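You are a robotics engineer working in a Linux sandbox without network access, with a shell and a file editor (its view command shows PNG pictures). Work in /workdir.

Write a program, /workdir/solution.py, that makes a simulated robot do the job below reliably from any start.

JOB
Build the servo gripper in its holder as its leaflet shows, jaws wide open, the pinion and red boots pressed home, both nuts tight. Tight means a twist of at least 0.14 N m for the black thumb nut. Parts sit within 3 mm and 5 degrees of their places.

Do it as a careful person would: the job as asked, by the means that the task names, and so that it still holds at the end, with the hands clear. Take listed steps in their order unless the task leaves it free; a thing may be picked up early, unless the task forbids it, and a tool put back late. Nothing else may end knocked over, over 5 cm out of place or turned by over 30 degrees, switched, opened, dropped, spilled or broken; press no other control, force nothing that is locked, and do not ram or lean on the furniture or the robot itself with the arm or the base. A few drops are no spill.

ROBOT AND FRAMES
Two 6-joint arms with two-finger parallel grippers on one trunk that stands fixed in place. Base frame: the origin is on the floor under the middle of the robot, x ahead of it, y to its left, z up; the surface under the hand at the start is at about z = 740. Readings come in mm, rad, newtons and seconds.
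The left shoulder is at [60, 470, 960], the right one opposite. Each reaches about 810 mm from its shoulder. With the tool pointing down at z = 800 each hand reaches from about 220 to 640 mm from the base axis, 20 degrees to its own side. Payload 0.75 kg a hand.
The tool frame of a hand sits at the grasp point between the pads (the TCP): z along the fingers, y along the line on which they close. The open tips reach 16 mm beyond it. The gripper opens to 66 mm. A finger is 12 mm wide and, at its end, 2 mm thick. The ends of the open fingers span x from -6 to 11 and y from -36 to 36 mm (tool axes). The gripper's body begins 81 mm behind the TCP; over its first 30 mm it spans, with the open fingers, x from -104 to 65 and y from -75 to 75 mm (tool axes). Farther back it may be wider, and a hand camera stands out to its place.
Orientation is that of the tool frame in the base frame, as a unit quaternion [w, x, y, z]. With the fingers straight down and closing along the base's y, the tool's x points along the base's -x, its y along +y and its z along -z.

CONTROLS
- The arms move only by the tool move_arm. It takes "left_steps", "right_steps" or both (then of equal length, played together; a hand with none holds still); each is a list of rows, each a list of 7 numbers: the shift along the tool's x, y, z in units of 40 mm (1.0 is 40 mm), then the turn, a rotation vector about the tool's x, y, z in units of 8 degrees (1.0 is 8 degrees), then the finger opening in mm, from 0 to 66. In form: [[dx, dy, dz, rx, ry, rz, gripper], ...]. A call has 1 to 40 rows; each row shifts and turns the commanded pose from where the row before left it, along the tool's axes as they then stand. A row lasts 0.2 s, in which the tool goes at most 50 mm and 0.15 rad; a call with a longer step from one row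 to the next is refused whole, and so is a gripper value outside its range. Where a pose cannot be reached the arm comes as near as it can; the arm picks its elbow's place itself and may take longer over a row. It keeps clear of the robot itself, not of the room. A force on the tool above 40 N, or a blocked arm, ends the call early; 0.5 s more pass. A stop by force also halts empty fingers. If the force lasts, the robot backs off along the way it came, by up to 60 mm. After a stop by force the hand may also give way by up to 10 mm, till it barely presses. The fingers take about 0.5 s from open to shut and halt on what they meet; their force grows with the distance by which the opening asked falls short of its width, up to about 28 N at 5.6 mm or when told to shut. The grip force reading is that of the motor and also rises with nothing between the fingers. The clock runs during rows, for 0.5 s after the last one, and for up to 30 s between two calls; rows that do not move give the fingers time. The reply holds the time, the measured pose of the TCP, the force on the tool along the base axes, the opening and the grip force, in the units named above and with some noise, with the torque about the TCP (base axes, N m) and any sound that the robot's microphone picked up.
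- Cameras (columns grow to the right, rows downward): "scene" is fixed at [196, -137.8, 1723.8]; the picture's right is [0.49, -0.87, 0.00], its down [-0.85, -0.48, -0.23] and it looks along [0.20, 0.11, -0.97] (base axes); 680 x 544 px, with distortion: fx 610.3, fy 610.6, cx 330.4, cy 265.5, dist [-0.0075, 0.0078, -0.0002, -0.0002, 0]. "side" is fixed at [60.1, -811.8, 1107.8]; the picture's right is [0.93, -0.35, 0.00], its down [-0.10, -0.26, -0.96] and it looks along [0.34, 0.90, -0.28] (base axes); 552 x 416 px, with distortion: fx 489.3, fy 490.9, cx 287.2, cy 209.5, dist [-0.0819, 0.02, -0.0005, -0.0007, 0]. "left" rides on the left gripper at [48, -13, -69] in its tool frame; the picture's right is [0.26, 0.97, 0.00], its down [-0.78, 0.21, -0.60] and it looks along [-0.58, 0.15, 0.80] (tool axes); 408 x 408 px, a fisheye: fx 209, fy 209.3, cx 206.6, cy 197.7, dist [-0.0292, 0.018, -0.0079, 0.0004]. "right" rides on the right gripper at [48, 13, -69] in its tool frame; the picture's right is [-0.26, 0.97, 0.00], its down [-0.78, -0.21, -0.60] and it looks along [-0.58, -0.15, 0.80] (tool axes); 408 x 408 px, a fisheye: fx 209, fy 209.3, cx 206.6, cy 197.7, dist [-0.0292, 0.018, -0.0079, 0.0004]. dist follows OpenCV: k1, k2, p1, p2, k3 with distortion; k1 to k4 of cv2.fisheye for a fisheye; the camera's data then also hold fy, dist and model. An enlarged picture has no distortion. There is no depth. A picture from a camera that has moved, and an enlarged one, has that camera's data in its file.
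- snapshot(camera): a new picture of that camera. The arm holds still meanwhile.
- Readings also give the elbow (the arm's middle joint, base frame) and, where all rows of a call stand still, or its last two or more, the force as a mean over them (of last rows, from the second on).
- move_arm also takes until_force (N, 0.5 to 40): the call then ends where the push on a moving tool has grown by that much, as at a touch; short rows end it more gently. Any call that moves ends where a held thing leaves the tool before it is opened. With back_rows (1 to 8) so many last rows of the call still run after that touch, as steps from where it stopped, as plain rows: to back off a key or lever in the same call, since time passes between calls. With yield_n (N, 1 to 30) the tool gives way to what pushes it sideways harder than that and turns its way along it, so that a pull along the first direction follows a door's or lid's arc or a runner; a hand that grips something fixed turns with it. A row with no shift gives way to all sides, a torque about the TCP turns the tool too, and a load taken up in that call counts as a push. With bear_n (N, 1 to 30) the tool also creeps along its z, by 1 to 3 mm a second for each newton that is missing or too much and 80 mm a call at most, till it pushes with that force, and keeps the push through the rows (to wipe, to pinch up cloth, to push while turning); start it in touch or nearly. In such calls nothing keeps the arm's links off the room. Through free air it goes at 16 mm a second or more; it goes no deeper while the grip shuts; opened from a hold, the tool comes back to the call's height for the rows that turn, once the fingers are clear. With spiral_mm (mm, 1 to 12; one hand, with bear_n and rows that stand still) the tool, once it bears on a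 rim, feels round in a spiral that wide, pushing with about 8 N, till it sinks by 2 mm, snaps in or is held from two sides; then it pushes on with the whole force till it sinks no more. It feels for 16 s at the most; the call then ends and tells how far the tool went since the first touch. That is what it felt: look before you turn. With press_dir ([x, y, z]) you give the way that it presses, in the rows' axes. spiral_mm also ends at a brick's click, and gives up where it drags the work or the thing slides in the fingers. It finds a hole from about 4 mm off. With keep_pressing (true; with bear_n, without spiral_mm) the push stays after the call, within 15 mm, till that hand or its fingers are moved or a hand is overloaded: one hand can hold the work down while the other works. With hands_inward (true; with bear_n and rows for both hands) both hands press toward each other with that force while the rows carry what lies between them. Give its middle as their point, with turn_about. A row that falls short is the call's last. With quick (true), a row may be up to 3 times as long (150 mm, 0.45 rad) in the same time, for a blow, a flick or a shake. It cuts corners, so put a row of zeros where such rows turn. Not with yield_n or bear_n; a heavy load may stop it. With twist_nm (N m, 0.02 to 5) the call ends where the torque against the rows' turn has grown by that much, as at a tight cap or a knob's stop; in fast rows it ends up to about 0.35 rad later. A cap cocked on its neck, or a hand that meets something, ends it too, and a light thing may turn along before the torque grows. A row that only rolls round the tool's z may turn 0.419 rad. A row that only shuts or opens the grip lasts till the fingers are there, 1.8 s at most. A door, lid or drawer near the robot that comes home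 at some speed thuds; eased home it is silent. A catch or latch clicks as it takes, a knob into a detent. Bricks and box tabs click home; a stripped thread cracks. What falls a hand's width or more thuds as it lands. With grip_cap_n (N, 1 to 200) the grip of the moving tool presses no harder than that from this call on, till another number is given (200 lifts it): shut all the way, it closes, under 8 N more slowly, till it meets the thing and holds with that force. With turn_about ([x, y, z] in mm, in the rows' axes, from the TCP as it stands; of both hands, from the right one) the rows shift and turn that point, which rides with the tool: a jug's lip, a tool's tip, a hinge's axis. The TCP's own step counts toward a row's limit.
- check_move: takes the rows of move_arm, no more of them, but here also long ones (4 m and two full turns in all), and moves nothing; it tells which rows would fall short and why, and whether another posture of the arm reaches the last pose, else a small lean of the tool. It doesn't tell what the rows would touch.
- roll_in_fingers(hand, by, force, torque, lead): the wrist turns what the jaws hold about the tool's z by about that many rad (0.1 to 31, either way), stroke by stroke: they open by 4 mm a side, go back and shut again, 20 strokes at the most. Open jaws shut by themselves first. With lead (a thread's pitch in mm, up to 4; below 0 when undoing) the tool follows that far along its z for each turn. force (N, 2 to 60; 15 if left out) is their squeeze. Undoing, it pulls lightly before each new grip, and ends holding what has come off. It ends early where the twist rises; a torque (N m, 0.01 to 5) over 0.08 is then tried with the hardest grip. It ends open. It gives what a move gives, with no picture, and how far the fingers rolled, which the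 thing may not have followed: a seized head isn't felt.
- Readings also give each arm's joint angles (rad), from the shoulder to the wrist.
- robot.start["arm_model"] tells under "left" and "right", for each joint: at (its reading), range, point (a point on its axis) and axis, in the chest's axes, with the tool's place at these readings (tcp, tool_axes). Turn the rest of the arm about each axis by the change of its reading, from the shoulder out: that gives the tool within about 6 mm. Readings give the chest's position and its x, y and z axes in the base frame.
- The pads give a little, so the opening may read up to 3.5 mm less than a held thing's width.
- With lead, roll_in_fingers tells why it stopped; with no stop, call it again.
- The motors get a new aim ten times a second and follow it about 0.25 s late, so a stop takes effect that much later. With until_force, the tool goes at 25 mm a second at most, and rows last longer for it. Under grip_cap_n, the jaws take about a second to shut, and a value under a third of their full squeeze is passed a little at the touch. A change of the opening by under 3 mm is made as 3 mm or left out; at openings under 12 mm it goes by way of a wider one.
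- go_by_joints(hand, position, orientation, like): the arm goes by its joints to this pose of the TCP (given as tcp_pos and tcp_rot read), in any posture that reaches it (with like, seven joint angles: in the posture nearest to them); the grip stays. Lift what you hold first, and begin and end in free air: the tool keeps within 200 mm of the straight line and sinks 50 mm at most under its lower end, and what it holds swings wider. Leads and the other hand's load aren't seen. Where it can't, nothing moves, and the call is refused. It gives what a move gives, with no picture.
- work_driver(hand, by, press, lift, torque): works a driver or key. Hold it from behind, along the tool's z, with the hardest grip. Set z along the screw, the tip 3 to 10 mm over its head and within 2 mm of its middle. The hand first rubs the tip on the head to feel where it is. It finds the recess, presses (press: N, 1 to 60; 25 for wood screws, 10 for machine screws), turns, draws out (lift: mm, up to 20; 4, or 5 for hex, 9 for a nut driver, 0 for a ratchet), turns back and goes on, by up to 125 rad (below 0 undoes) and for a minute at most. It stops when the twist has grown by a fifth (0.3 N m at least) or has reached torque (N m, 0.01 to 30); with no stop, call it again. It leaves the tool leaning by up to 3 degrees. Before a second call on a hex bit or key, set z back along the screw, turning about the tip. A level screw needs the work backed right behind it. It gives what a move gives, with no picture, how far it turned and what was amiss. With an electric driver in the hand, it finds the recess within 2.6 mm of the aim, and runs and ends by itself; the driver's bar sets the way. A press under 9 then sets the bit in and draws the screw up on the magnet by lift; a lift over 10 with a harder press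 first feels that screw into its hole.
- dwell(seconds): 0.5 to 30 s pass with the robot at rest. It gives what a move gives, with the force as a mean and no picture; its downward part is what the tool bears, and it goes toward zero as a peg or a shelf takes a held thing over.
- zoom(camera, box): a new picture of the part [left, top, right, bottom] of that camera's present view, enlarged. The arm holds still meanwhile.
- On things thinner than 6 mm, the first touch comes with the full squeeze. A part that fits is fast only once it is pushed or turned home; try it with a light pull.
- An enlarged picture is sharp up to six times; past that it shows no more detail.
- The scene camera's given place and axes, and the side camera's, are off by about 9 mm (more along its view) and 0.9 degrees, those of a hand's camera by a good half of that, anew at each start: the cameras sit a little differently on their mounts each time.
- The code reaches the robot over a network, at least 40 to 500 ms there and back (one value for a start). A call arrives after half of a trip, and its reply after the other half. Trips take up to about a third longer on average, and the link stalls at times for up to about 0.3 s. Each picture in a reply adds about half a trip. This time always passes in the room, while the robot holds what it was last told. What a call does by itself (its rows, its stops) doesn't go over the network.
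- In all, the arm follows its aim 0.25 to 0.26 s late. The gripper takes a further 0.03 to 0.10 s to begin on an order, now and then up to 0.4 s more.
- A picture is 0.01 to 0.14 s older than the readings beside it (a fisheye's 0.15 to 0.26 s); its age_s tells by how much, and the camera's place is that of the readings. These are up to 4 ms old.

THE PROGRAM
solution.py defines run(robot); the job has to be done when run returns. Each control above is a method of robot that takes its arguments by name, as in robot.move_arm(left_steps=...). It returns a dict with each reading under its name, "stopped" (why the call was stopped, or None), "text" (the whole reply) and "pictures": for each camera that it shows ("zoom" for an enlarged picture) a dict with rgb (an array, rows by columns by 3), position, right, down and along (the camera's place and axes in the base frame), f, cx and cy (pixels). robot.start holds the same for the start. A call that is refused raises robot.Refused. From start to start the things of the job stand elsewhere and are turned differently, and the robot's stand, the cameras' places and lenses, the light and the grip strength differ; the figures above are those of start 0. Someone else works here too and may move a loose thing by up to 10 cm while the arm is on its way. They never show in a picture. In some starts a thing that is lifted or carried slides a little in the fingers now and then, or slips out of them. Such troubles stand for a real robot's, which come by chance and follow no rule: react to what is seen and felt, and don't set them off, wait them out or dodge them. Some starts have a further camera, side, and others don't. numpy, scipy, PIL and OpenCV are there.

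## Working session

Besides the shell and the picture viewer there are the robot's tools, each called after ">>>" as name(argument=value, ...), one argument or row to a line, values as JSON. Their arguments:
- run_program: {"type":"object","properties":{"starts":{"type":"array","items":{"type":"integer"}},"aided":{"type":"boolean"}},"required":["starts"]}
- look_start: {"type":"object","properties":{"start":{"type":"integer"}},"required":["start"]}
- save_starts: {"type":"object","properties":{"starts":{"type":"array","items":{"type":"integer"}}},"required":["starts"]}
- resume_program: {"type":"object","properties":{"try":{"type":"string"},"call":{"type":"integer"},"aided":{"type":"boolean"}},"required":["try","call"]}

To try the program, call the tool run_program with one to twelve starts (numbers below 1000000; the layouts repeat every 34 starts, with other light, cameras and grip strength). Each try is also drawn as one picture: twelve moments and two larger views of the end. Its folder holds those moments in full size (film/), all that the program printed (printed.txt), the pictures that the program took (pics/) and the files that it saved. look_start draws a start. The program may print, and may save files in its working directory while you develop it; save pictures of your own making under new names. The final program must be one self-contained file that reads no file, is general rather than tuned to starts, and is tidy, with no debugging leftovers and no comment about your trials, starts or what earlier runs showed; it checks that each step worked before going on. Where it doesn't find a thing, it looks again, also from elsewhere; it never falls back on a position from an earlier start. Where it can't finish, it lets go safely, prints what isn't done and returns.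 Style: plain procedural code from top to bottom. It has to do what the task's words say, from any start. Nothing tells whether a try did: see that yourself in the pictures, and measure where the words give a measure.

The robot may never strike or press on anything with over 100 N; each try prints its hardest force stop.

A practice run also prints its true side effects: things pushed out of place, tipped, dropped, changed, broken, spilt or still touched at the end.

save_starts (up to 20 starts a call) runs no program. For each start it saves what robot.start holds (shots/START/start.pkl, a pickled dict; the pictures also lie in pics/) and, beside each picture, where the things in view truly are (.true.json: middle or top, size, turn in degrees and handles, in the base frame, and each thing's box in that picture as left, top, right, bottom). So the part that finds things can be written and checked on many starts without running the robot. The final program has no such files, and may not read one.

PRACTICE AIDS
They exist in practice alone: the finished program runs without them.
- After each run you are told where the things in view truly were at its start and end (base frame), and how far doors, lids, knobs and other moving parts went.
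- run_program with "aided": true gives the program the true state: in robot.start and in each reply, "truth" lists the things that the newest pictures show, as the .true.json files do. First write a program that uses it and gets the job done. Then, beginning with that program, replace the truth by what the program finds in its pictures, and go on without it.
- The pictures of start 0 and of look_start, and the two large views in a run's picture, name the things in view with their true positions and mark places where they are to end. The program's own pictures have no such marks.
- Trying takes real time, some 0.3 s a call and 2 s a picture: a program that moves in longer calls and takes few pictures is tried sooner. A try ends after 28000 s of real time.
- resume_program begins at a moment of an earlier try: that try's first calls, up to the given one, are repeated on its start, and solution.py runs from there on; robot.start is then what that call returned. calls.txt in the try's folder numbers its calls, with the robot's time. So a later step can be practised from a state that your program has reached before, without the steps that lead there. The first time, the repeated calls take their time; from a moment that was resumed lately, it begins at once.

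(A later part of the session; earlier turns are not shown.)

>>> run_program(
  starts=[34,35,36,37,43,44,48,51,46,40,42,50],
  aided=true,
)

```text
start 34: the program ran to its end; ended at 1303 s after 880 calls; force stops 0; side effects: none; picture: runs/034_start34/film.png
truly, at the start (base frame, mm): gripper servo middle [381.0, 93.0, 761.0], turned -78.0 degrees; guide plate middle [519.0, 86.0, 746.0], turned 10.0 degrees; gripper cover middle [408.0, -231.0, 744.0], turned 125.0 degrees; rack jaw middle [321.0, -243.0, 765.0], turned -106.0 degrees; rack jaw middle [290.0, 56.0, 765.0], turned -135.0 degrees; pinion middle [393.0, -153.0, 752.0], turned -139.0 degrees; finger boot middle [579.0, -190.0, 749.0], turned 178.0 degrees; black thumb nut middle [414.0, -96.0, 748.0], turned -86.0 degrees; finger boot middle [504.0, -173.0, 749.0], turned 71.0 degrees; black thumb nut middle [594.0, -49.0, 748.0], turned -105.0 degrees; battery middle [328.0, -325.0, 747.0], turned -86.0 degrees; yellow gear motor middle [405.0, -325.0, 751.0], turned -90.0 degrees; battery middle [286.0, -325.0, 747.0], turned -93.0 degrees; rover wheel middle [406.0, -405.0, 771.0], turned 0.0 degrees; gripper housing middle [485.0, -55.0, 778.0], turned -90.0 degrees; bumper middle [303.0, -435.0, 749.0], turned -96.0 degrees
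truly, at the end (base frame, mm): gripper servo middle [485.0, -65.0, 769.0], turned -89.0 degrees; guide plate middle [486.0, -55.0, 792.0], turned -89.0 degrees; gripper cover middle [485.0, -55.0, 802.0], turned -90.0 degrees; rack jaw middle [491.0, -70.0, 814.0], turned -89.0 degrees; rack jaw middle [480.0, -41.0, 814.0], turned 90.0 degrees; pinion middle [485.0, -55.0, 798.0], turned -180.0 degrees; finger boot middle [485.0, -16.0, 831.0], turned 90.0 degrees; black thumb nut middle [518.0, -55.0, 814.0], turned -72.0 degrees; finger boot middle [486.0, -95.0, 831.0], turned -89.0 degrees; black thumb nut middle [452.0, -55.0, 814.0], turned -17.0 degrees; bumper middle [303.0, -435.0, 749.0], turned -96.0 degrees; spacer sleeve middle [310.0, -520.0, 754.0], turned 90.0 degrees; rover wheel middle [406.0, -405.0, 771.0], turned 0.0 degrees; spacer sleeve middle [316.0, -570.0, 754.0], turned 90.0 degrees; battery middle [286.0, -325.0, 747.0], turned -93.0 degrees; spacer sleeve middle [310.0, -620.0, 754.0], turned 90.0 degrees
The gripper is built.

start 35: the program ran to its end; ended at 1409 s after 979 calls; force stops 1, the hardest at 41 N; side effects: none; picture: runs/034_start35/film.png
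truly, at the start (base frame, mm): gripper servo middle [393.0, -128.0, 761.0], turned -44.0 degrees; guide plate middle [536.0, 136.0, 746.0], turned -98.0 degrees; gripper cover middle [528.0, -142.0, 744.0], turned -18.0 degrees; rack jaw middle [572.0, 13.0, 765.0], turned -103.0 degrees; rack jaw middle [288.0, 150.0, 765.0], turned -150.0 degrees; pinion middle [453.0, -147.0, 752.0], turned -161.0 degrees; finger boot middle [596.0, -90.0, 749.0], turned -62.0 degrees; black thumb nut middle [292.0, -197.0, 748.0], turned -3.0 degrees; finger boot middle [274.0, -40.0, 749.0], turned -42.0 degrees; black thumb nut middle [268.0, -138.0, 748.0], turned 146.0 degrees; yellow gear motor middle [405.0, -275.0, 751.0], turned -90.0 degrees; rover wheel middle [406.0, -355.0, 771.0], turned 0.0 degrees; battery middle [328.0, -275.0, 747.0], turned -86.0 degrees; gripper housing middle [485.0, -5.0, 778.0], turned -90.0 degrees; battery middle [286.0, -275.0, 747.0], turned -93.0 degrees; bumper middle [303.0, -385.0, 749.0], turned -96.0 degrees
truly, at the end (base frame, mm): gripper servo middle [485.0, -15.0, 769.0], turned -90.0 degrees; guide plate middle [485.0, -5.0, 792.0], turned -90.0 degrees; gripper cover middle [484.0, -5.0, 802.0], turned -91.0 degrees; rack jaw middle [479.0, 5.0, 814.0], turned 90.0 degrees; rack jaw middle [491.0, -20.0, 814.0], turned -90.0 degrees; pinion middle [485.0, -5.0, 798.0], turned -29.0 degrees; finger boot middle [576.0, 133.0, 751.0], turned -71.0 degrees; black thumb nut middle [518.0, -5.0, 814.0], turned 120.0 degrees; finger boot middle [485.0, -45.0, 831.0], turned 90.0 degrees; black thumb nut middle [452.0, -5.0, 814.0], turned 103.0 degrees; spacer sleeve middle [310.0, -470.0, 754.0], turned 90.0 degrees;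 spacer sleeve middle [316.0, -520.0, 754.0], turned 90.0 degrees; bumper middle [303.0, -385.0, 749.0], turned -96.0 degrees; spacer sleeve middle [310.0, -570.0, 754.0], turned 90.0 degrees; rover wheel middle [406.0, -355.0, 771.0], turned 0.0 degrees; rover chassis middle [480.0, -520.0, 780.0], turned -90.0 degrees
The gripper is built.

start 36: the program ran to its end; ended at 1381 s after 856 calls; force stops 0; side effects: none; picture: runs/034_start36/film.png
truly, at the start (base frame, mm): gripper servo middle [377.0, -57.0, 761.0], turned -120.0 degrees; guide plate middle [494.0, 130.0, 746.0], turned -96.0 degrees; gripper cover middle [440.0, -165.0, 744.0], turned -132.0 degrees; rack jaw middle [359.0, 136.0, 765.0], turned 73.0 degrees; rack jaw middle [289.0, 196.0, 765.0], turned -169.0 degrees; pinion middle [356.0, -218.0, 752.0], turned -147.0 degrees; finger boot middle [287.0, 3.0, 749.0], turned 113.0 degrees; black thumb nut middle [521.0, -109.0, 748.0], turned -80.0 degrees; finger boot middle [399.0, 72.0, 749.0], turned -171.0 degrees; black thumb nut middle [312.0, 57.0, 748.0], turned -32.0 degrees; gripper housing middle [485.0, -5.0, 778.0], turned -90.0 degrees; battery middle [286.0, -275.0, 747.0], turned -93.0 degrees; battery middle [328.0, -275.0, 747.0], turned -86.0 degrees; yellow gear motor middle [405.0, -275.0, 751.0], turned -90.0 degrees; rover wheel middle [406.0, -355.0, 771.0], turned 0.0 degrees; bumper middle [303.0, -385.0, 749.0], turned -96.0 degrees
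truly, at the end (base frame, mm): gripper servo middle [485.0, -15.0, 769.0], turned -90.0 degrees; guide plate middle [485.0, -5.0, 792.0], turned -90.0 degrees; gripper cover middle [484.0, -5.0, 802.0], turned -91.0 degrees; rack jaw middle [491.0, -20.0, 814.0], turned -90.0 degrees; rack jaw middle [479.0, 10.0, 814.0], turned 90.0 degrees; pinion middle [485.0, -5.0, 798.0], turned 0.0 degrees; finger boot middle [485.0, -45.0, 831.0], turned -90.0 degrees; black thumb nut middle [452.0, -5.0, 814.0], turned -119.0 degrees; finger boot middle [485.0, 35.0, 831.0], turned 91.0 degrees; black thumb nut middle [518.0, -5.0, 814.0], turned -122.0 degrees; spacer sleeve middle [310.0, -470.0, 754.0], turned 90.0 degrees; spacer sleeve middle [316.0, -520.0, 754.0], turned 90.0 degrees; bumper middle [303.0, -385.0, 749.0], turned -96.0 degrees; spacer sleeve middle [310.0, -570.0, 754.0], turned 90.0 degrees; rover wheel middle [406.0, -355.0, 771.0], turned 0.0 degrees; rover chassis middle [480.0, -520.0, 780.0], turned -90.0 degrees
The gripper is built.

start 37: the program ran to its end; ended at 1352 s after 964 calls; force stops 0; side effects: none; picture: runs/034_start37/film.png
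truly, at the start (base frame, mm): gripper servo middle [372.0, 76.0, 761.0], turned -143.0 degrees; guide plate middle [597.0, -35.0, 746.0], turned -62.0 degrees; gripper cover middle [371.0, 242.0, 744.0], turned 56.0 degrees; rack jaw middle [595.0, 208.0, 765.0], turned -149.0 degrees; rack jaw middle [428.0, -77.0, 765.0], turned -157.0 degrees; pinion middle [314.0, -39.0, 752.0], turned -87.0 degrees; finger boot middle [421.0, 164.0, 749.0], turned -95.0 degrees; black thumb nut middle [304.0, 151.0, 748.0], turned -122.0 degrees; finger boot middle [513.0, 234.0, 749.0], turned 177.0 degrees; black thumb nut middle [452.0, 77.0, 748.0], turned 27.0 degrees; battery middle [336.0, -175.0, 747.0], turned -93.0 degrees; battery middle [378.0, -175.0, 747.0], turned -86.0 degrees; yellow gear motor middle [455.0, -175.0, 751.0], turned -90.0 degrees; rover wheel middle [456.0, -255.0, 771.0], turned 0.0 degrees; bumper middle [353.0, -285.0, 749.0], turned -96.0 degrees; gripper housing middle [535.0, 95.0, 778.0], turned -90.0 degrees
truly, at the end (base frame, mm): gripper servo middle [535.0, 85.0, 769.0], turned -90.0 degrees; guide plate middle [535.0, 95.0, 792.0], turned -89.0 degrees; gripper cover middle [534.0, 95.0, 802.0], turned -90.0 degrees; rack jaw middle [541.0, 80.0, 814.0], turned -89.0 degrees; rack jaw middle [529.0, 110.0, 814.0], turned 91.0 degrees; pinion middle [535.0, 95.0, 798.0], turned -135.0 degrees; finger boot middle [536.0, 55.0, 831.0], turned 91.0 degrees; black thumb nut middle [568.0, 95.0, 814.0], turned -122.0 degrees; finger boot middle [535.0, 135.0, 831.0], turned 91.0 degrees; black thumb nut middle [502.0, 95.0, 814.0], turned 28.0 degrees; spacer sleeve middle [360.0, -470.0, 754.0], turned 90.0 degrees; spacer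 sleeve middle [366.0, -420.0, 754.0], turned 90.0 degrees; spacer sleeve middle [360.0, -370.0, 754.0], turned 90.0 degrees; bumper middle [353.0, -285.0, 749.0], turned -96.0 degrees; rover chassis middle [530.0, -420.0, 780.0], turned -90.0 degrees; rover wheel middle [456.0, -255.0, 771.0], turned 0.0 degrees
The gripper is built.

start 43: the program ran to its end; ended at 1404 s after 872 calls; force stops 0; side effects: none; picture: runs/034_start43/film.png
truly, at the start (base frame, mm): gripper servo middle [579.0, -124.0, 761.0], turned -145.0 degrees; guide plate middle [544.0, 72.0, 746.0], turned 151.0 degrees; gripper cover middle [495.0, -210.0, 744.0], turned -172.0 degrees; rack jaw middle [376.0, -97.0, 765.0], turned -9.0 degrees; rack jaw middle [386.0, -223.0, 765.0], turned -54.0 degrees; pinion middle [279.0, 22.0, 752.0], turned 161.0 degrees; finger boot middle [350.0, -40.0, 749.0], turned -122.0 degrees; black thumb nut middle [302.0, -112.0, 748.0], turned 18.0 degrees; finger boot middle [337.0, 51.0, 749.0], turned 146.0 degrees; black thumb nut middle [255.0, -61.0, 748.0], turned 167.0 degrees; gripper housing middle [485.0, -55.0, 778.0], turned -90.0 degrees; battery middle [328.0, -325.0, 747.0], turned -86.0 degrees; yellow gear motor middle [405.0, -325.0, 751.0], turned -90.0 degrees; battery middle [286.0, -325.0, 747.0], turned -93.0 degrees; rover wheel middle [406.0, -405.0, 771.0], turned 0.0 degrees; bumper middle [303.0, -435.0, 749.0], turned -96.0 degrees
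truly, at the end (base frame, mm): gripper servo middle [485.0, -64.0, 769.0], turned -90.0 degrees; guide plate middle [485.0, -54.0, 792.0], turned 90.0 degrees; gripper cover middle [484.0, -55.0, 802.0], turned 90.0 degrees; rack jaw middle [491.0, -69.0, 814.0], turned -90.0 degrees; rack jaw middle [479.0, -39.0, 814.0], turned 90.0 degrees; pinion middle [485.0, -54.0, 798.0], turned 75.0 degrees; finger boot middle [485.0, -94.0, 831.0], turned 90.0 degrees; black thumb nut middle [452.0, -54.0, 814.0], turned -169.0 degrees; finger boot middle [485.0, -14.0, 831.0], turned 90.0 degrees; black thumb nut middle [518.0, -54.0, 814.0], turned 38.0 degrees; spacer sleeve middle [310.0, -520.0, 754.0], turned 90.0 degrees; bumper middle [303.0, -435.0, 749.0], turned -96.0 degrees; rover wheel middle [406.0, -405.0, 771.0], turned 0.0 degrees; spacer sleeve middle [316.0, -570.0, 754.0], turned 90.0 degrees; spacer sleeve middle [310.0, -620.0, 754.0], turned 90.0 degrees; battery middle [286.0, -325.0, 747.0], turned -93.0 degrees
The gripper is built.

start 44: the program ran to its end; ended at 1440 s after 868 calls; force stops 0; side effects: none; picture: runs/034_start44/film.png
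truly, at the start (base frame, mm): gripper servo middle [537.0, -135.0, 761.0], turned 142.0 degrees; guide plate middle [469.0, 179.0, 746.0], turned -165.0 degrees; gripper cover middle [595.0, 35.0, 744.0], turned -166.0 degrees; rack jaw middle [346.0, 99.0, 765.0], turned 89.0 degrees; rack jaw middle [309.0, -38.0, 765.0], turned 118.0 degrees; pinion middle [283.0, 96.0, 752.0], turned 136.0 degrees; finger boot middle [304.0, 192.0, 749.0], turned 72.0 degrees; black thumb nut middle [575.0, 193.0, 748.0], turned 1.0 degrees; finger boot middle [509.0, -50.0, 749.0], turned 96.0 degrees; black thumb nut middle [597.0, -42.0, 748.0], turned -75.0 degrees; gripper housing middle [485.0, 45.0, 778.0], turned -90.0 degrees; battery middle [286.0, -225.0, 747.0], turned -93.0 degrees; battery middle [328.0, -225.0, 747.0], turned -86.0 degrees; yellow gear motor middle [405.0, -225.0, 751.0], turned -90.0 degrees; rover wheel middle [406.0, -305.0, 771.0], turned 0.0 degrees; bumper middle [303.0, -335.0, 749.0], turned -96.0 degrees
truly, at the end (base frame, mm): gripper servo middle [485.0, 35.0, 769.0], turned -90.0 degrees; guide plate middle [485.0, 45.0, 792.0], turned 90.0 degrees; gripper cover middle [484.0, 45.0, 802.0], turned -90.0 degrees; rack jaw middle [491.0, 30.0, 814.0], turned -89.0 degrees; rack jaw middle [479.0, 60.0, 814.0], turned 90.0 degrees; pinion middle [485.0, 45.0, 798.0], turned -179.0 degrees; finger boot middle [485.0, 86.0, 831.0], turned 91.0 degrees; black thumb nut middle [518.0, 45.0, 814.0], turned -88.0 degrees; finger boot middle [485.0, 5.0, 831.0], turned -90.0 degrees; black thumb nut middle [452.0, 45.0, 814.0], turned -94.0 degrees; spacer sleeve middle [316.0, -470.0, 754.0], turned 90.0 degrees; spacer sleeve middle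 [310.0, -520.0, 754.0], turned 90.0 degrees; spacer sleeve middle [310.0, -420.0, 754.0], turned 90.0 degrees; bumper middle [303.0, -335.0, 749.0], turned -96.0 degrees; rover chassis middle [480.0, -470.0, 780.0], turned -90.0 degrees; rover wheel middle [406.0, -305.0, 771.0], turned 0.0 degrees
The gripper is built.

start 48: the program ran to its end; ended at 1466 s after 944 calls; force stops 0; side effects: claw boot on the floor; picture: runs/034_start48/film.png
truly, at the start (base frame, mm): gripper servo middle [360.0, 112.0, 761.0], turned 131.0 degrees; guide plate middle [572.0, 236.0, 746.0], turned -72.0 degrees; gripper cover middle [314.0, -43.0, 744.0], turned -63.0 degrees; rack jaw middle [386.0, 210.0, 765.0], turned 66.0 degrees; rack jaw middle [309.0, 242.0, 765.0], turned -158.0 degrees; pinion middle [593.0, -17.0, 752.0], turned -53.0 degrees; finger boot middle [276.0, 82.0, 749.0], turned 151.0 degrees; black thumb nut middle [403.0, -60.0, 748.0], turned -95.0 degrees; finger boot middle [529.0, -28.0, 749.0], turned 174.0 degrees; black thumb nut middle [304.0, 183.0, 748.0], turned -126.0 degrees; battery middle [328.0, -175.0, 747.0], turned -86.0 degrees; battery middle [286.0, -175.0, 747.0], turned -93.0 degrees; yellow gear motor middle [405.0, -175.0, 751.0], turned -90.0 degrees; rover wheel middle [406.0, -255.0, 771.0], turned 0.0 degrees; gripper housing middle [485.0, 95.0, 778.0], turned -90.0 degrees; bumper middle [303.0, -285.0, 749.0], turned -96.0 degrees
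truly, at the end (base frame, mm): gripper servo middle [485.0, 85.0, 769.0], turned -89.0 degrees; guide plate middle [485.0, 95.0, 792.0], turned -90.0 degrees; gripper cover middle [484.0, 95.0, 802.0], turned 90.0 degrees; rack jaw middle [491.0, 80.0, 814.0], turned -90.0 degrees; rack jaw middle [479.0, 107.0, 814.0], turned 89.0 degrees; pinion middle [485.0, 95.0, 798.0], turned -14.0 degrees; finger boot middle [485.0, 55.0, 831.0], turned 91.0 degrees; black thumb nut middle [452.0, 95.0, 814.0], turned -36.0 degrees; finger boot middle [310.0, -19.0, 9.0], turned 125.0 degrees; black thumb nut middle [518.0, 95.0, 814.0], turned 6.0 degrees; spacer sleeve middle [310.0, -470.0, 754.0], turned 90.0 degrees; spacer sleeve middle [316.0, -420.0, 754.0], turned 90.0 degrees; spacer sleeve middle [310.0, -370.0, 754.0], turned 90.0 degrees; rover chassis middle [480.0, -420.0, 780.0], turned -90.0 degrees; bumper middle [303.0, -285.0, 749.0], turned -96.0 degrees; rover wheel middle [406.0, -255.0, 771.0], turned 0.0 degrees
not built in: boot

start 51: the program ran to its end; ended at 1505 s after 985 calls; force stops 0; side effects: none; picture: runs/034_start51/film.png
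truly, at the start (base frame, mm): gripper servo middle [504.0, -93.0, 761.0], turned -35.0 degrees; guide plate middle [279.0, 49.0, 746.0], turned 179.0 degrees; gripper cover middle [419.0, 200.0, 744.0], turned 73.0 degrees; rack jaw middle [577.0, 39.0, 765.0], turned 83.0 degrees; rack jaw middle [385.0, 110.0, 765.0], turned -69.0 degrees; pinion middle [346.0, -39.0, 752.0], turned -55.0 degrees; finger boot middle [496.0, 147.0, 749.0], turned -116.0 degrees; black thumb nut middle [603.0, -91.0, 748.0], turned -37.0 degrees; finger boot middle [429.0, -136.0, 749.0], turned 83.0 degrees; black thumb nut middle [437.0, -72.0, 748.0], turned -37.0 degrees; gripper housing middle [485.0, 45.0, 778.0], turned -90.0 degrees; battery middle [328.0, -225.0, 747.0], turned -86.0 degrees; battery middle [286.0, -225.0, 747.0], turned -93.0 degrees; yellow gear motor middle [405.0, -225.0, 751.0], turned -90.0 degrees; rover wheel middle [406.0, -305.0, 771.0], turned 0.0 degrees; bumper middle [303.0, -335.0, 749.0], turned -96.0 degrees
truly, at the end (base frame, mm): gripper servo middle [485.0, 36.0, 769.0], turned -90.0 degrees; guide plate middle [485.0, 45.0, 792.0], turned 91.0 degrees; gripper cover middle [484.0, 45.0, 802.0], turned 90.0 degrees; rack jaw middle [479.0, 60.0, 814.0], turned 91.0 degrees; rack jaw middle [491.0, 31.0, 814.0], turned -89.0 degrees; pinion middle [485.0, 46.0, 798.0], turned 1.0 degrees; finger boot middle [485.0, 5.0, 831.0], turned 91.0 degrees; black thumb nut middle [452.0, 45.0, 814.0], turned -35.0 degrees; finger boot middle [484.0, 86.0, 831.0], turned 92.0 degrees; black thumb nut middle [518.0, 45.0, 814.0], turned -119.0 degrees; spacer sleeve middle [316.0, -470.0, 754.0], turned 90.0 degrees; spacer sleeve middle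 [310.0, -420.0, 754.0], turned 90.0 degrees; spacer sleeve middle [310.0, -520.0, 754.0], turned 90.0 degrees; bumper middle [303.0, -335.0, 749.0], turned -96.0 degrees; rover chassis middle [480.0, -470.0, 780.0], turned -90.0 degrees; rover wheel middle [406.0, -305.0, 771.0], turned 0.0 degrees
The gripper is built.

start 46: the program ran to its end; ended at 3320 s after 2472 calls; force stops 5, the hardest at 41 N; side effects: none; picture: runs/034_start46/film.png
truly, at the start (base frame, mm): gripper servo middle [301.0, -257.0, 761.0], turned 148.0 degrees; guide plate middle [557.0, 80.0, 746.0], turned 78.0 degrees; gripper cover middle [529.0, -166.0, 744.0], turned -78.0 degrees; rack jaw middle [331.0, -4.0, 765.0], turned -85.0 degrees; rack jaw middle [452.0, 85.0, 765.0], turned 73.0 degrees; pinion middle [506.0, -251.0, 752.0], turned 106.0 degrees; finger boot middle [571.0, -255.0, 749.0], turned -108.0 degrees; black thumb nut middle [569.0, -37.0, 748.0], turned -123.0 degrees; finger boot middle [375.0, -113.0, 749.0], turned 109.0 degrees; black thumb nut middle [397.0, -43.0, 748.0], turned -88.0 degrees; yellow gear motor middle [405.0, -325.0, 751.0], turned -90.0 degrees; gripper housing middle [485.0, -55.0, 778.0], turned -90.0 degrees; rover wheel middle [406.0, -405.0, 771.0], turned 0.0 degrees; battery middle [328.0, -325.0, 747.0], turned -86.0 degrees; controller deck middle [546.0, -346.0, 750.0], turned -93.0 degrees; battery middle [286.0, -325.0, 747.0], turned -93.0 degrees
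truly, at the end (base frame, mm): gripper servo middle [462.0, -65.0, 779.0], turned 90.0 degrees; guide plate middle [468.0, -55.0, 804.0], turned 91.0 degrees; gripper cover middle [324.0, 14.0, 744.0], turned -61.0 degrees; rack jaw middle [480.0, -62.0, 825.0], turned -90.0 degrees; rack jaw middle [616.0, 47.0, 749.0], turned -161.0 degrees; pinion middle [470.0, -54.0, 813.0], turned -138.0 degrees; finger boot middle [571.0, -255.0, 749.0], turned -108.0 degrees; black thumb nut middle [292.0, -87.0, 748.0], turned -109.0 degrees; finger boot middle [375.0, -113.0, 749.0], turned 109.0 degrees; black thumb nut middle [397.0, -43.0, 748.0], turned -88.0 degrees; spacer sleeve middle [310.0, -520.0, 754.0], turned 90.0 degrees; bumper middle [303.0, -435.0, 749.0], turned -96.0 degrees; rover wheel middle [406.0, -405.0, 771.0], turned 0.0 degrees; spacer sleeve middle [316.0, -570.0, 754.0], turned 90.0 degrees; spacer sleeve middle [310.0, -620.0, 754.0], turned 90.0 degrees; battery middle [286.0, -325.0, 747.0], turned -93.0 degrees
not built in: cover, nut, nut, boot, boot

start 40: the program ran to its end; ended at 2250 s after 1214 calls; force stops 1, the hardest at 40 N; side effects: none; picture: runs/034_start40/film.png
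truly, at the start (base frame, mm): gripper servo middle [284.0, -4.0, 761.0], turned 27.0 degrees; guide plate middle [410.0, 127.0, 746.0], turned -15.0 degrees; gripper cover middle [375.0, 2.0, 744.0], turned -138.0 degrees; rack jaw middle [283.0, -114.0, 765.0], turned -113.0 degrees; rack jaw middle [290.0, 87.0, 765.0], turned -107.0 degrees; pinion middle [428.0, -101.0, 752.0], turned -39.0 degrees; finger boot middle [512.0, -130.0, 749.0], turned -58.0 degrees; black thumb nut middle [551.0, 89.0, 748.0], turned -120.0 degrees; finger boot middle [583.0, 14.0, 749.0], turned 71.0 degrees; black thumb nut middle [375.0, -84.0, 748.0], turned -36.0 degrees; yellow gear motor middle [405.0, -275.0, 751.0], turned -90.0 degrees; battery middle [328.0, -275.0, 747.0], turned -86.0 degrees; battery middle [286.0, -275.0, 747.0], turned -93.0 degrees; gripper housing middle [485.0, -5.0, 778.0], turned -90.0 degrees; rover wheel middle [406.0, -355.0, 771.0], turned 0.0 degrees; controller deck middle [546.0, -296.0, 750.0], turned -93.0 degrees
truly, at the end (base frame, mm): gripper servo middle [485.0, -14.0, 769.0], turned -90.0 degrees; guide plate middle [485.0, -5.0, 792.0], turned -90.0 degrees; gripper cover middle [484.0, -5.0, 802.0], turned -91.0 degrees; rack jaw middle [479.0, 8.0, 814.0], turned 90.0 degrees; rack jaw middle [491.0, -14.0, 814.0], turned -90.0 degrees; pinion middle [485.0, -4.0, 798.0], turned 31.0 degrees; finger boot middle [485.0, 33.0, 831.0], turned 90.0 degrees; black thumb nut middle [452.0, -5.0, 814.0], turned -162.0 degrees; finger boot middle [486.0, -14.0, 818.0], turned 89.0 degrees; black thumb nut middle [518.0, -5.0, 814.0], turned 2.0 degrees; spacer sleeve middle [310.0, -470.0, 754.0], turned 90.0 degrees; spacer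 sleeve middle [316.0, -520.0, 754.0], turned 90.0 degrees; spacer sleeve middle [310.0, -570.0, 754.0], turned 90.0 degrees; bumper middle [303.0, -385.0, 749.0], turned -96.0 degrees; rover wheel middle [406.0, -355.0, 771.0], turned 0.0 degrees; rover chassis middle [480.0, -520.0, 780.0], turned -90.0 degrees
a jaw is not wide open

start 42: the program ran to its end; ended at 1227 s after 876 calls; force stops 0; side effects: none; picture: runs/034_start42/film.png
truly, at the start (base frame, mm): gripper servo middle [370.0, 6.0, 761.0], turned 152.0 degrees; guide plate middle [502.0, 174.0, 746.0], turned -177.0 degrees; gripper cover middle [566.0, -118.0, 744.0], turned -99.0 degrees; rack jaw middle [389.0, 195.0, 765.0], turned -139.0 degrees; rack jaw middle [357.0, 111.0, 765.0], turned 41.0 degrees; pinion middle [559.0, -35.0, 752.0], turned -14.0 degrees; finger boot middle [289.0, 6.0, 749.0], turned -174.0 degrees; black thumb nut middle [384.0, -76.0, 748.0], turned 70.0 degrees; finger boot middle [370.0, -148.0, 749.0], turned -160.0 degrees; black thumb nut middle [305.0, -55.0, 748.0], turned -122.0 degrees; battery middle [286.0, -225.0, 747.0], turned -93.0 degrees; battery middle [328.0, -225.0, 747.0], turned -86.0 degrees; gripper housing middle [485.0, 45.0, 778.0], turned -90.0 degrees; yellow gear motor middle [405.0, -225.0, 751.0], turned -90.0 degrees; rover wheel middle [406.0, -305.0, 771.0], turned 0.0 degrees; bumper middle [303.0, -335.0, 749.0], turned -96.0 degrees
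truly, at the end (base frame, mm): gripper servo middle [485.0, 35.0, 769.0], turned -91.0 degrees; guide plate middle [485.0, 45.0, 792.0], turned 90.0 degrees; gripper cover middle [484.0, 45.0, 802.0], turned -90.0 degrees; rack jaw middle [480.0, 60.0, 814.0], turned 89.0 degrees; rack jaw middle [491.0, 31.0, 814.0], turned -90.0 degrees; pinion middle [485.0, 45.0, 798.0], turned -16.0 degrees; finger boot middle [486.0, 84.0, 831.0], turned 89.0 degrees; black thumb nut middle [452.0, 45.0, 814.0], turned 109.0 degrees; finger boot middle [485.0, 5.0, 831.0], turned -90.0 degrees; black thumb nut middle [518.0, 45.0, 814.0], turned -118.0 degrees; spacer sleeve middle [316.0, -470.0, 754.0], turned 90.0 degrees; spacer sleeve middle [310.0, -520.0, 754.0], turned 90.0 degrees; spacer sleeve middle [310.0, -420.0, 754.0], turned 90.0 degrees; bumper middle [303.0, -335.0, 749.0], turned -96.0 degrees; rover chassis middle [480.0, -470.0, 780.0], turned -90.0 degrees; rover wheel middle [406.0, -305.0, 771.0], turned 0.0 degrees
The gripper is built.

start 50: the program ran to its end; ended at 1361 s after 909 calls; force stops 0; side effects: none; picture: runs/034_start50/film.png
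truly, at the start (base frame, mm): gripper servo middle [423.0, -5.0, 761.0], turned 169.0 degrees; guide plate middle [350.0, -173.0, 746.0], turned 14.0 degrees; gripper cover middle [543.0, -205.0, 744.0], turned 175.0 degrees; rack jaw middle [333.0, 43.0, 765.0], turned -29.0 degrees; rack jaw middle [461.0, -191.0, 765.0], turned 167.0 degrees; pinion middle [647.0, -167.0, 752.0], turned -160.0 degrees; finger boot middle [609.0, -259.0, 749.0], turned -62.0 degrees; black thumb nut middle [465.0, 53.0, 748.0], turned 105.0 degrees; finger boot middle [390.0, -86.0, 749.0], turned 79.0 degrees; black thumb nut middle [559.0, 98.0, 748.0], turned -64.0 degrees; rover wheel middle [456.0, -405.0, 771.0], turned 0.0 degrees; yellow gear motor middle [455.0, -325.0, 751.0], turned -90.0 degrees; battery middle [378.0, -325.0, 747.0], turned -86.0 degrees; battery middle [336.0, -325.0, 747.0], turned -93.0 degrees; bumper middle [353.0, -435.0, 749.0], turned -96.0 degrees; controller deck middle [596.0, -346.0, 750.0], turned -93.0 degrees
truly, at the end (base frame, mm): gripper servo middle [535.0, -65.0, 769.0], turned -90.0 degrees; guide plate middle [535.0, -55.0, 792.0], turned -90.0 degrees; gripper cover middle [534.0, -55.0, 802.0], turned 89.0 degrees; rack jaw middle [529.0, -41.0, 814.0], turned 90.0 degrees; rack jaw middle [542.0, -70.0, 814.0], turned -90.0 degrees; pinion middle [535.0, -55.0, 798.0], turned -178.0 degrees; finger boot middle [535.0, -16.0, 831.0], turned -90.0 degrees; black thumb nut middle [568.0, -55.0, 814.0], turned 91.0 degrees; finger boot middle [536.0, -95.0, 831.0], turned -90.0 degrees; black thumb nut middle [502.0, -55.0, 814.0], turned -43.0 degrees; bumper middle [353.0, -435.0, 749.0], turned -96.0 degrees; spacer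 sleeve middle [360.0, -520.0, 754.0], turned 90.0 degrees; spacer sleeve middle [366.0, -570.0, 754.0], turned 90.0 degrees; rover wheel middle [456.0, -405.0, 771.0], turned 0.0 degrees; battery middle [336.0, -325.0, 747.0], turned -93.0 degrees; spacer sleeve middle [360.0, -620.0, 754.0], turned 90.0 degrees
The gripper is built.
```

```bash
cd /workdir; ls; ls runs | tail -20; for s in 35 48 40; do echo "=== $s"; grep -nE "STEP|FAILED|SLIPPED|END|Error|peck|pressed|pushed|built|jaw" runs/034_start$s/log.txt | cut -c1-220 | tail -40; done
```

```text
__pycache__
base.py
build.py
dev0.py
dev_solution.py
devlib.py
drv_full.py
e1.py
e2.py
e3.py
ed.py
exp_nut.py
fake.py
final.py
fm.py
kin0.py
lay.py
lay2.py
lg.sh
lib0.py
lint.py
meas.py
mont.py
pic.py
pics
plot.py
pm.py
rec.py
rect.py
replay.py
runs
shots
show.py
solution.py
src
src_026
src_027
src_028
src_029
src_031
src_033
src_034
start0
stat1.py
stress.py
t1.py
t10.py
t11.py
t12.py
t13.py
t14.py
t15.py
t16.py
t17.py
t18.py
t19.py
t2.py
t20.py
t21.py
t22.py
t23.py
t24.py
t25.py
t26.py
t27.py
t28.py
t29.py
t3.py
t30.py
t31.py
t32.py
t33.py
t4.py
t40.py
t41.py
t42.py
t43.py
t44.py
t45.py
t46.py
t47.py
t48.py
t49.py
t5.py
t50.py
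t51.py
t52.py
t53.py
t54.py
t55.py
t56.py
t57.py
t58.py
t59.py
t6.py
t60.py
t61.py
t62.py
t63.py
t64.py
t65.py
t66.py
t67.py
t68.py
t69.py
t7.py
t70.py
t71.py
t72.py
t73.py
t8.py
t9.py
v
031_start19
031_start2
031_start3
031_start5
031_start8
031_start9
032_start0
033_start6
034_start34
034_start35
034_start36
034_start37
034_start40
034_start42
034_start43
034_start44
034_start46
034_start48
034_start50
034_start51
=== 35
557:633 871 peck (0, 0) None [-0.1 -0. -2.6 0. -1.1 4.7] [-16. -15. 8.]
564:644 879 built nut right found 0.39 n 84 [0.2 0.6 5.6 -0.4 0.4 -0. ]
638:756 1106 built nut right found 0.37 n 94 [1.3 0.1 -0.5 -0.8 -0.9 0. ]
639:757 1106 STEP nut [([518.0, -5.0, 814.0], 119.0, 0, [806.0, 822.0]), ([452.0, -5.0, 814.0], 103.0, 0, [806.0, 822.0])] [([485.0, -5.0, 778.0], -91.0, 0, [744.0, 813.0])]
656:779 1135 built nut right found 0.47 n 104 [-1.1 0.9 0.7 -0.1 0.8 0. ]
660:785 1140 built rack scene found 0.64 n 163 [-2.7 -0.7 0.5 0. 0.2 -0.7]
686:815 1181 built rack scene found 0.70 n 148 [1.8 -0.7 0.3 0. -1.9 -1.1]
703:832 1211 built rack left found 0.61 n 58 [-2.5 -0.4 0.2 0.4 0.6 -0.6]
713:841 1219 peck (0, 0) 3.5 [-0.7 -1.4 -1.6 -0.4 1. -0.8] [-7. 5. 5.]
714:842 1220 peck (0, 0) 6.0 [-0.4 -1.7 -2.3 -0.7 0.9 -0.9] [-10. 7. 4.]
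715:843 1226 peck (0, 0) None [-2.2 0.2 -8.9 -1.4 1.5 -0.3] [-3. 4. 3.]
721:850 1230 pressed 7 [37.6 0.5 79.7] [-2.9 4.3 11.3] ''
726:860 1238 built boot left found 0.71 n 145 [0.3 0.4 2.2 -0.9 -1. -0.7]
729:865 1251 built boot right found 0.88 n 85 [0.7 0.6 3. -1. 0.5 -0.3]
736:871 1258 pressed 10 [40.3 0.4 105.1] [-1.8 -2.5 14.6] 'snap'
737:872 1259 pressed 15 [40.3 0.4 104.9] [2.5 3.4 22.4] 'snap'
738:873 1260 pressed 20 [41.2 -0.2 104.9] [-8.7 -10.4 24.8] 'snap'
739:876 1263 pushed -0.061442953145842694 'snap' [([596.0, -90.0, 749.0], -62.0, 90, [740.0, 759.0]), ([486.0, -46.0, 831.0], 90.0, 0, [819.0, 843.0])]
740:876 1263 STEP boot [([596.0, -90.0, 749.0], -62.0, 90, [740.0, 759.0]), ([486.0, -46.0, 831.0], 90.0, 0, [819.0, 843.0])] [([485.0, -5.0, 778.0], -90.0, 0, [744.0, 813.0])]
745:881 1270 built rack scene found 0.77 n 186 [-2. -0.3 0.8 -0.1 -0. -0.8]
772:913 1315 built rack scene found 0.78 n 186 [0. -0.3 0.8 -0.1 -0. -0.8]
789:930 1345 built rack left found 0.68 n 167 [0.1 -0.8 0.7 0.1 0.2 -0.8]
796:936 1351 peck (0, 0) 3.5 [0.5 -0.2 -1.8 -0.4 -0.9 0.7] [-4. 2. 5.]
797:937 1352 peck (0, 0) 6.0 [1.2 0.2 -2.1 -0.6 -1.3 1. ] [-2. 1. 6.]
798:938 1358 peck (0, 0) None [-1.9 1.3 -5.6 -0.9 -1.2 1. ] [-8. 5. 5.]
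807:948 1374 pressed 7 [-44.5 0.2 68.2] [-4.5 4.3 1.9] ''
812:958 1382 built boot left found 0.68 n 92 [-1.6 -1. 0.1 0.4 1.5 0. ]
814:962 1389 built boot left found 0.23 n 156 [3.6 1.1 0.2 0. 0. -0.2]
818:966 1395 pressed 10 [-41.5 -0.8 98.7] [-4.7 5.8 12.6] ''
819:967 1396 pressed 15 [-41.9 -1. 98.7] [-7.1 7.8 18.8] ''
820:968 1397 pressed 20 [-43.3 -1.1 99. ] [-6.5 7.6 23.8] ''
821:969 1398 pressed 24 [-43.4 -1.2 98.9] [0.6 -1. 31. ] ''
822:970 1400 pressed 28 [-44.2 -1.4 98.6] [0.2 -0.6 35.1] ''
824:974 1404 pushed -6.166513254618849 '' [([576.0, 133.0, 751.0], -71.0, 90, [740.0, 763.0]), ([485.0, -45.0, 831.0], 90.0, 0, [819.0, 843.0])]
825:974 1404 STEP boot [([576.0, 133.0, 751.0], -71.0, 90, [740.0, 763.0]), ([485.0, -45.0, 831.0], 90.0, 0, [819.0, 843.0])] [([485.0, -5.0, 778.0], -90.0, 0, [744.0, 813.0])]
828:977 1408 built boot scene found 0.73 n 122 [0.7 0.2 -0.1 0.6 0.2 0.1]
829:977 1408 jaw 40.33153397692525 [([479.0, 5.0, 814.0], 90.0, 0, [789.0, 839.0]), ([491.0, -20.0, 814.0], -90.0, 0, [789.0, 839.0])] []
831:979 1408 built boot scene found 0.49 n 180 [0.1 -0.5 -0.4 0.6 -2.4 0.2]
832:979 1408 jaw 39.70059228761557 [([479.0, 5.0, 814.0], 90.0, 0, [789.0, 839.0]), ([491.0, -20.0, 814.0], -90.0, 0, [789.0, 839.0])] []
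833:979 1408 END cpu 120
=== 48
325:337 433 STEP cover [([485.0, 95.0, 802.0], 90.0, 0, [798.0, 806.0])] [([485.0, 95.0, 778.0], -90.0, 0, [744.0, 813.0])]
353:364 476 peck (0, 0) 3.5 [-0. -0.5 -1.1 -1.1 -1. 8.6] [-12. 11. 4.]
354:365 477 peck (0, 0) 6.0 [0.2 -0.4 -1.3 -1.1 -0.9 8.6] [-8. 8. 7.]
355:366 482 peck (0, 0) None [0.5 0.1 -1.7 -1.2 -0.4 6.6] [8. -9. 9.]
362:377 493 built nut left found 0.42 n 94 [-0.2 0.1 5.6 -0.6 1.5 0. ]
428:475 709 built nut left found 0.39 n 97 [-1.6 -0.2 0.7 -0.8 1.1 -0. ]
429:476 709 STEP nut [([403.0, -60.0, 748.0], -95.0, 0, [740.0, 756.0]), ([518.0, 95.0, 814.0], -14.0, 0, [806.0, 822.0])] [([485.0, 95.0, 778.0], -91.0, 0, [744.0, 813.0])]
455:501 744 peck (0, 0) 3.5 [-0. 1. 0.9 0.6 0.3 0.9] [0. -0. 3.]
456:502 746 peck (0, 0) 6.0 [0.4 -0.6 -2. 0.5 0.4 1. ] [3. -5. 6.]
457:503 751 peck (0, 0) None [0.6 -0.3 -2.1 0.7 0.5 0.5] [-1. 0. 6.]
464:514 759 built nut left found 0.38 n 84 [-0.5 0.5 6.3 -0.3 -0.1 0. ]
530:611 979 built nut left found 0.35 n 94 [-1.1 1.4 0.6 2.7 2.6 -0. ]
531:612 979 STEP nut [([452.0, 95.0, 814.0], -37.0, 0, [806.0, 822.0]), ([518.0, 95.0, 814.0], 5.0, 0, [806.0, 822.0])] [([485.0, 95.0, 778.0], -91.0, 0, [744.0, 813.0])]
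551:637 1013 built nut left found 0.42 n 94 [-0.9 -0.5 0.1 -1.6 0.6 -0. ]
555:643 1018 built rack scene found 0.64 n 198 [-1.5 -0.5 0.6 0. -0. -0.1]
571:660 1053 built rack left found 0.73 n 57 [-0.2 -0.2 0.7 0.1 -0.1 -0.2]
578:666 1058 peck (0, 0) 3.5 [0.3 -0.5 -2.6 -1.1 1.3 -0.5] [-4. 3. 5.]
579:667 1059 peck (0, 0) 6.0 [0.3 -0.8 -5. -1.2 1.4 -0.5] [-2. 2. 3.]
587:676 1065 pressed 7 [40.7 0.3 79.6] [1.7 0.7 10.9] ''
592:686 1073 built boot left found 0.78 n 142 [0.6 0.2 1.5 -0.5 -0.8 0.3]
594:690 1077 built boot left found 0.70 n 99 [0.7 0.3 0.6 0.4 -0.2 0.4]
599:695 1083 pressed 10 [40.1 0.8 104.8] [3.1 -3.2 14.3] ''
601:696 1084 pressed 15 [40.1 -0.2 103.8] [4.4 -3. 20.3] 'snap'
602:697 1085 pressed 20 [39.3 -1.3 104.1] [-11.3 11. 23.3] 'snap'
603:700 1088 pushed -0.02678078301971709 'snap' [([485.0, 55.0, 831.0], 91.0, 0, [819.0, 843.0]), ([529.0, -28.0, 749.0], 174.0, 90, [740.0, 759.0])]
604:700 1088 STEP boot [([485.0, 55.0, 831.0], 91.0, 0, [819.0, 843.0]), ([529.0, -28.0, 749.0], 174.0, 90, [740.0, 759.0])] [([485.0, 95.0, 778.0], -90.0, 0, [744.0, 813.0])]
609:705 1092 built rack scene found 0.74 n 209 [-3.1 -0.1 0.7 0. 0. -1.2]
624:720 1118 SLIPPED boot 0.0 [([485.0, 55.0, 831.0], 91.0, 0, [819.0, 843.0]), ([310.0, -19.0, 9.0], 125.0, 90, [0.0, 19.0])]
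640:744 1155 built rack scene found 0.73 n 209 [-0. -0.2 0.6 0. 0.1 -1.2]
655:764 1186 built rack scene found 0.74 n 209 [0. -0.2 0.6 0. 0.1 -1.2]
671:784 1216 built rack scene found 0.74 n 209 [0. -0.2 0.7 0. 0.1 -1.2]
687:804 1246 built rack scene found 0.75 n 209 [0. -0.2 0.6 0. 0.1 -1.2]
703:824 1277 built rack scene found 0.74 n 209 [-0. -0.2 0.6 0. 0.1 -1.2]
719:844 1308 built rack scene found 0.75 n 209 [0. -0.2 0.6 0. 0.1 -1.2]
734:864 1340 built rack scene found 0.74 n 209 [-0. -0.2 0.7 0. 0.1 -1.3]
749:884 1371 built rack scene found 0.75 n 198 [0. -0.2 0.6 0. 0.1 -1.3]
764:904 1402 built rack scene found 0.75 n 209 [-0. -0.2 0.6 -0. 0.1 -1.3]
779:924 1434 built rack scene found 0.74 n 209 [-0. -0.1 0.7 0. 0.1 -1.2]
795:944 1465 built rack scene found 0.75 n 209 [0. -0.2 0.6 -0. 0.1 -1.2]
796:944 1465 END cpu 139
=== 40
842:1021 1910 pressed 24 [44.4 -3.3 98.4] [3.3 3.2 30.4] ''
843:1022 1912 pressed 28 [44.7 -3.3 98.3] [10.8 9.5 36.5] ''
845:1026 1917 pushed -6.663407782579725 '' [([512.0, -130.0, 749.0], -58.0, 90, [740.0, 759.0]), ([486.0, -15.0, 819.0], 87.0, 90, [806.0, 832.0])]
846:1026 1917 STEP boot [([512.0, -130.0, 749.0], -58.0, 90, [740.0, 759.0]), ([486.0, -15.0, 819.0], 87.0, 90, [806.0, 832.0])] [([485.0, -5.0, 778.0], -90.0, 0, [744.0, 813.0])]
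851:1031 1922 built rack scene found 0.74 n 196 [-8.3 0.7 0.5 0.1 -0.1 0.2]
876:1060 1975 built rack scene found 0.75 n 196 [-0. 0.7 0.5 0. -0.1 0.2]
891:1077 2015 built rack left found 0.67 n 64 [-0.2 0.3 0.6 0.1 -0.2 0. ]
898:1083 2025 peck (0, 0) 3.5 [-0.4 -1.1 -4.2 -1. 0.4 0.1] [-7. 4. 2.]
899:1084 2026 peck (0, 0) 6.0 [0. -1.3 -4.8 -1.1 0.3 0.2] [-2. 2. 3.]
906:1092 2036 pressed 7 [-30.5 0.3 79.5] [-5.8 3.5 11.4] ''
911:1102 2046 built boot left found 0.75 n 142 [0.4 -0. 0.8 0.4 -0.3 -1.2]
913:1106 2056 built boot left found 0.66 n 156 [0.6 -0.1 1.3 -0.1 -0.3 -0.9]
919:1111 2065 pressed 10 [-39.9 0.8 105.3] [-5.3 6.2 12.9] 'snap'
920:1112 2067 pressed 15 [-40.1 0.9 105.3] [-2.7 2.5 20.3] 'snap'
921:1113 2068 pressed 20 [-42.1 1. 105.2] [-8.6 9.9 25. ] 'snap'
922:1116 2072 pushed 0.2219821848112815 'snap' [([484.0, 35.0, 831.0], 91.0, 0, [819.0, 843.0]), ([486.0, -15.0, 819.0], 87.0, 90, [806.0, 832.0])]
923:1116 2072 STEP boot [([484.0, 35.0, 831.0], 91.0, 0, [819.0, 843.0]), ([486.0, -15.0, 819.0], 87.0, 90, [806.0, 832.0])] [([485.0, -5.0, 778.0], -90.0, 0, [744.0, 813.0])]
926:1119 2077 built boot scene found 0.26 n 175 [7.2 -0.6 0.4 1.3 3.8 -2.3]
929:1122 2083 built boot right found 0.19 n 156 [-3. 0.6 -0.8 -0.3 -0.2 -0.3]
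931:1125 2088 built boot right found 0.37 n 148 [4.5 -2.1 1.4 -0.4 -1.3 -1.9]
932:1125 2088 jaw 35.112909582778876 [([479.0, 9.0, 814.0], 91.0, 0, [789.0, 839.0]), ([491.0, -16.0, 814.0], -90.0, 0, [789.0, 839.0])] [([485.0, -5.0, 778.0], -90.0, 0, [744.0, 813.0])]
934:1128 2097 built boot right found 0.43 n 81 [2.4 0.6 -0.2 -1.1 -2.8 -3.6]
943:1143 2122 built boot scene found 0.31 n 160 [0.7 1.5 -0.8 -3. 1.7 -3.2]
945:1146 2128 built boot right found 0.23 n 131 [7.5 0.5 -0.2 -0.3 -0.2 -0.1]
947:1149 2133 built boot right found 0.38 n 156 [2.4 -1.9 1.5 0.6 2.4 -4. ]
948:1149 2133 jaw 30.35319908762051 [([479.0, 8.0, 814.0], 90.0, 0, [789.0, 839.0]), ([492.0, -17.0, 814.0], -90.0, 0, [789.0, 839.0])] [([485.0, -5.0, 778.0], -90.0, 0, [744.0, 813.0])]
950:1152 2142 built boot right found 0.51 n 74 [-2.3 3. -2.6 -0.3 -0.7 -0.3]
959:1167 2167 built boot scene found 0.27 n 172 [-2.3 -0.5 0.3 1. 3.6 -2.5]
962:1170 2173 built boot right found 0.26 n 118 [6.5 0.5 -1.3 0.2 0.4 -0.1]
964:1173 2177 built boot right found 0.39 n 159 [0.2 -1.9 1.5 0.6 4.5 -0.4]
965:1173 2177 jaw 30.159674629275557 [([479.0, 4.0, 814.0], 90.0, 0, [789.0, 839.0]), ([491.0, -16.0, 814.0], -90.0, 0, [789.0, 839.0])] [([485.0, -5.0, 778.0], -90.0, 0, [744.0, 813.0])]
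967:1176 2183 built boot scene found 0.70 n 160 [-5.3 -0.3 -0. -0.3 -0.3 -0.4]
968:1176 2183 jaw 34.28474890657967 [([479.0, 4.0, 814.0], 90.0, 0, [789.0, 839.0]), ([491.0, -16.0, 814.0], -90.0, 0, [789.0, 839.0])] []
971:1179 2190 built boot left found 0.78 n 95 [-1.4 -0.5 0.6 -0.3 2.7 -0.7]
980:1194 2215 built boot scene found 0.71 n 160 [4.3 0.1 -0.2 -0.4 -0.3 0.6]
981:1194 2215 jaw 37.169888765599 [([479.0, 7.0, 814.0], 91.0, 0, [789.0, 839.0]), ([491.0, -14.0, 814.0], -90.0, 0, [789.0, 839.0])] []
984:1197 2222 built boot left found 0.60 n 97 [3.3 0.2 -0.6 -0.7 -4.2 -0.5]
995:1214 2248 built boot scene found 0.69 n 148 [-2.9 0. -0.5 -0.4 -0.4 0.3]
996:1214 2248 jaw 37.568865511908164 [([479.0, 8.0, 814.0], 90.0, 0, [789.0, 839.0]), ([491.0, -14.0, 814.0], -90.0, 0, [789.0, 839.0])] []
997:1214 2248 END cpu 139
```

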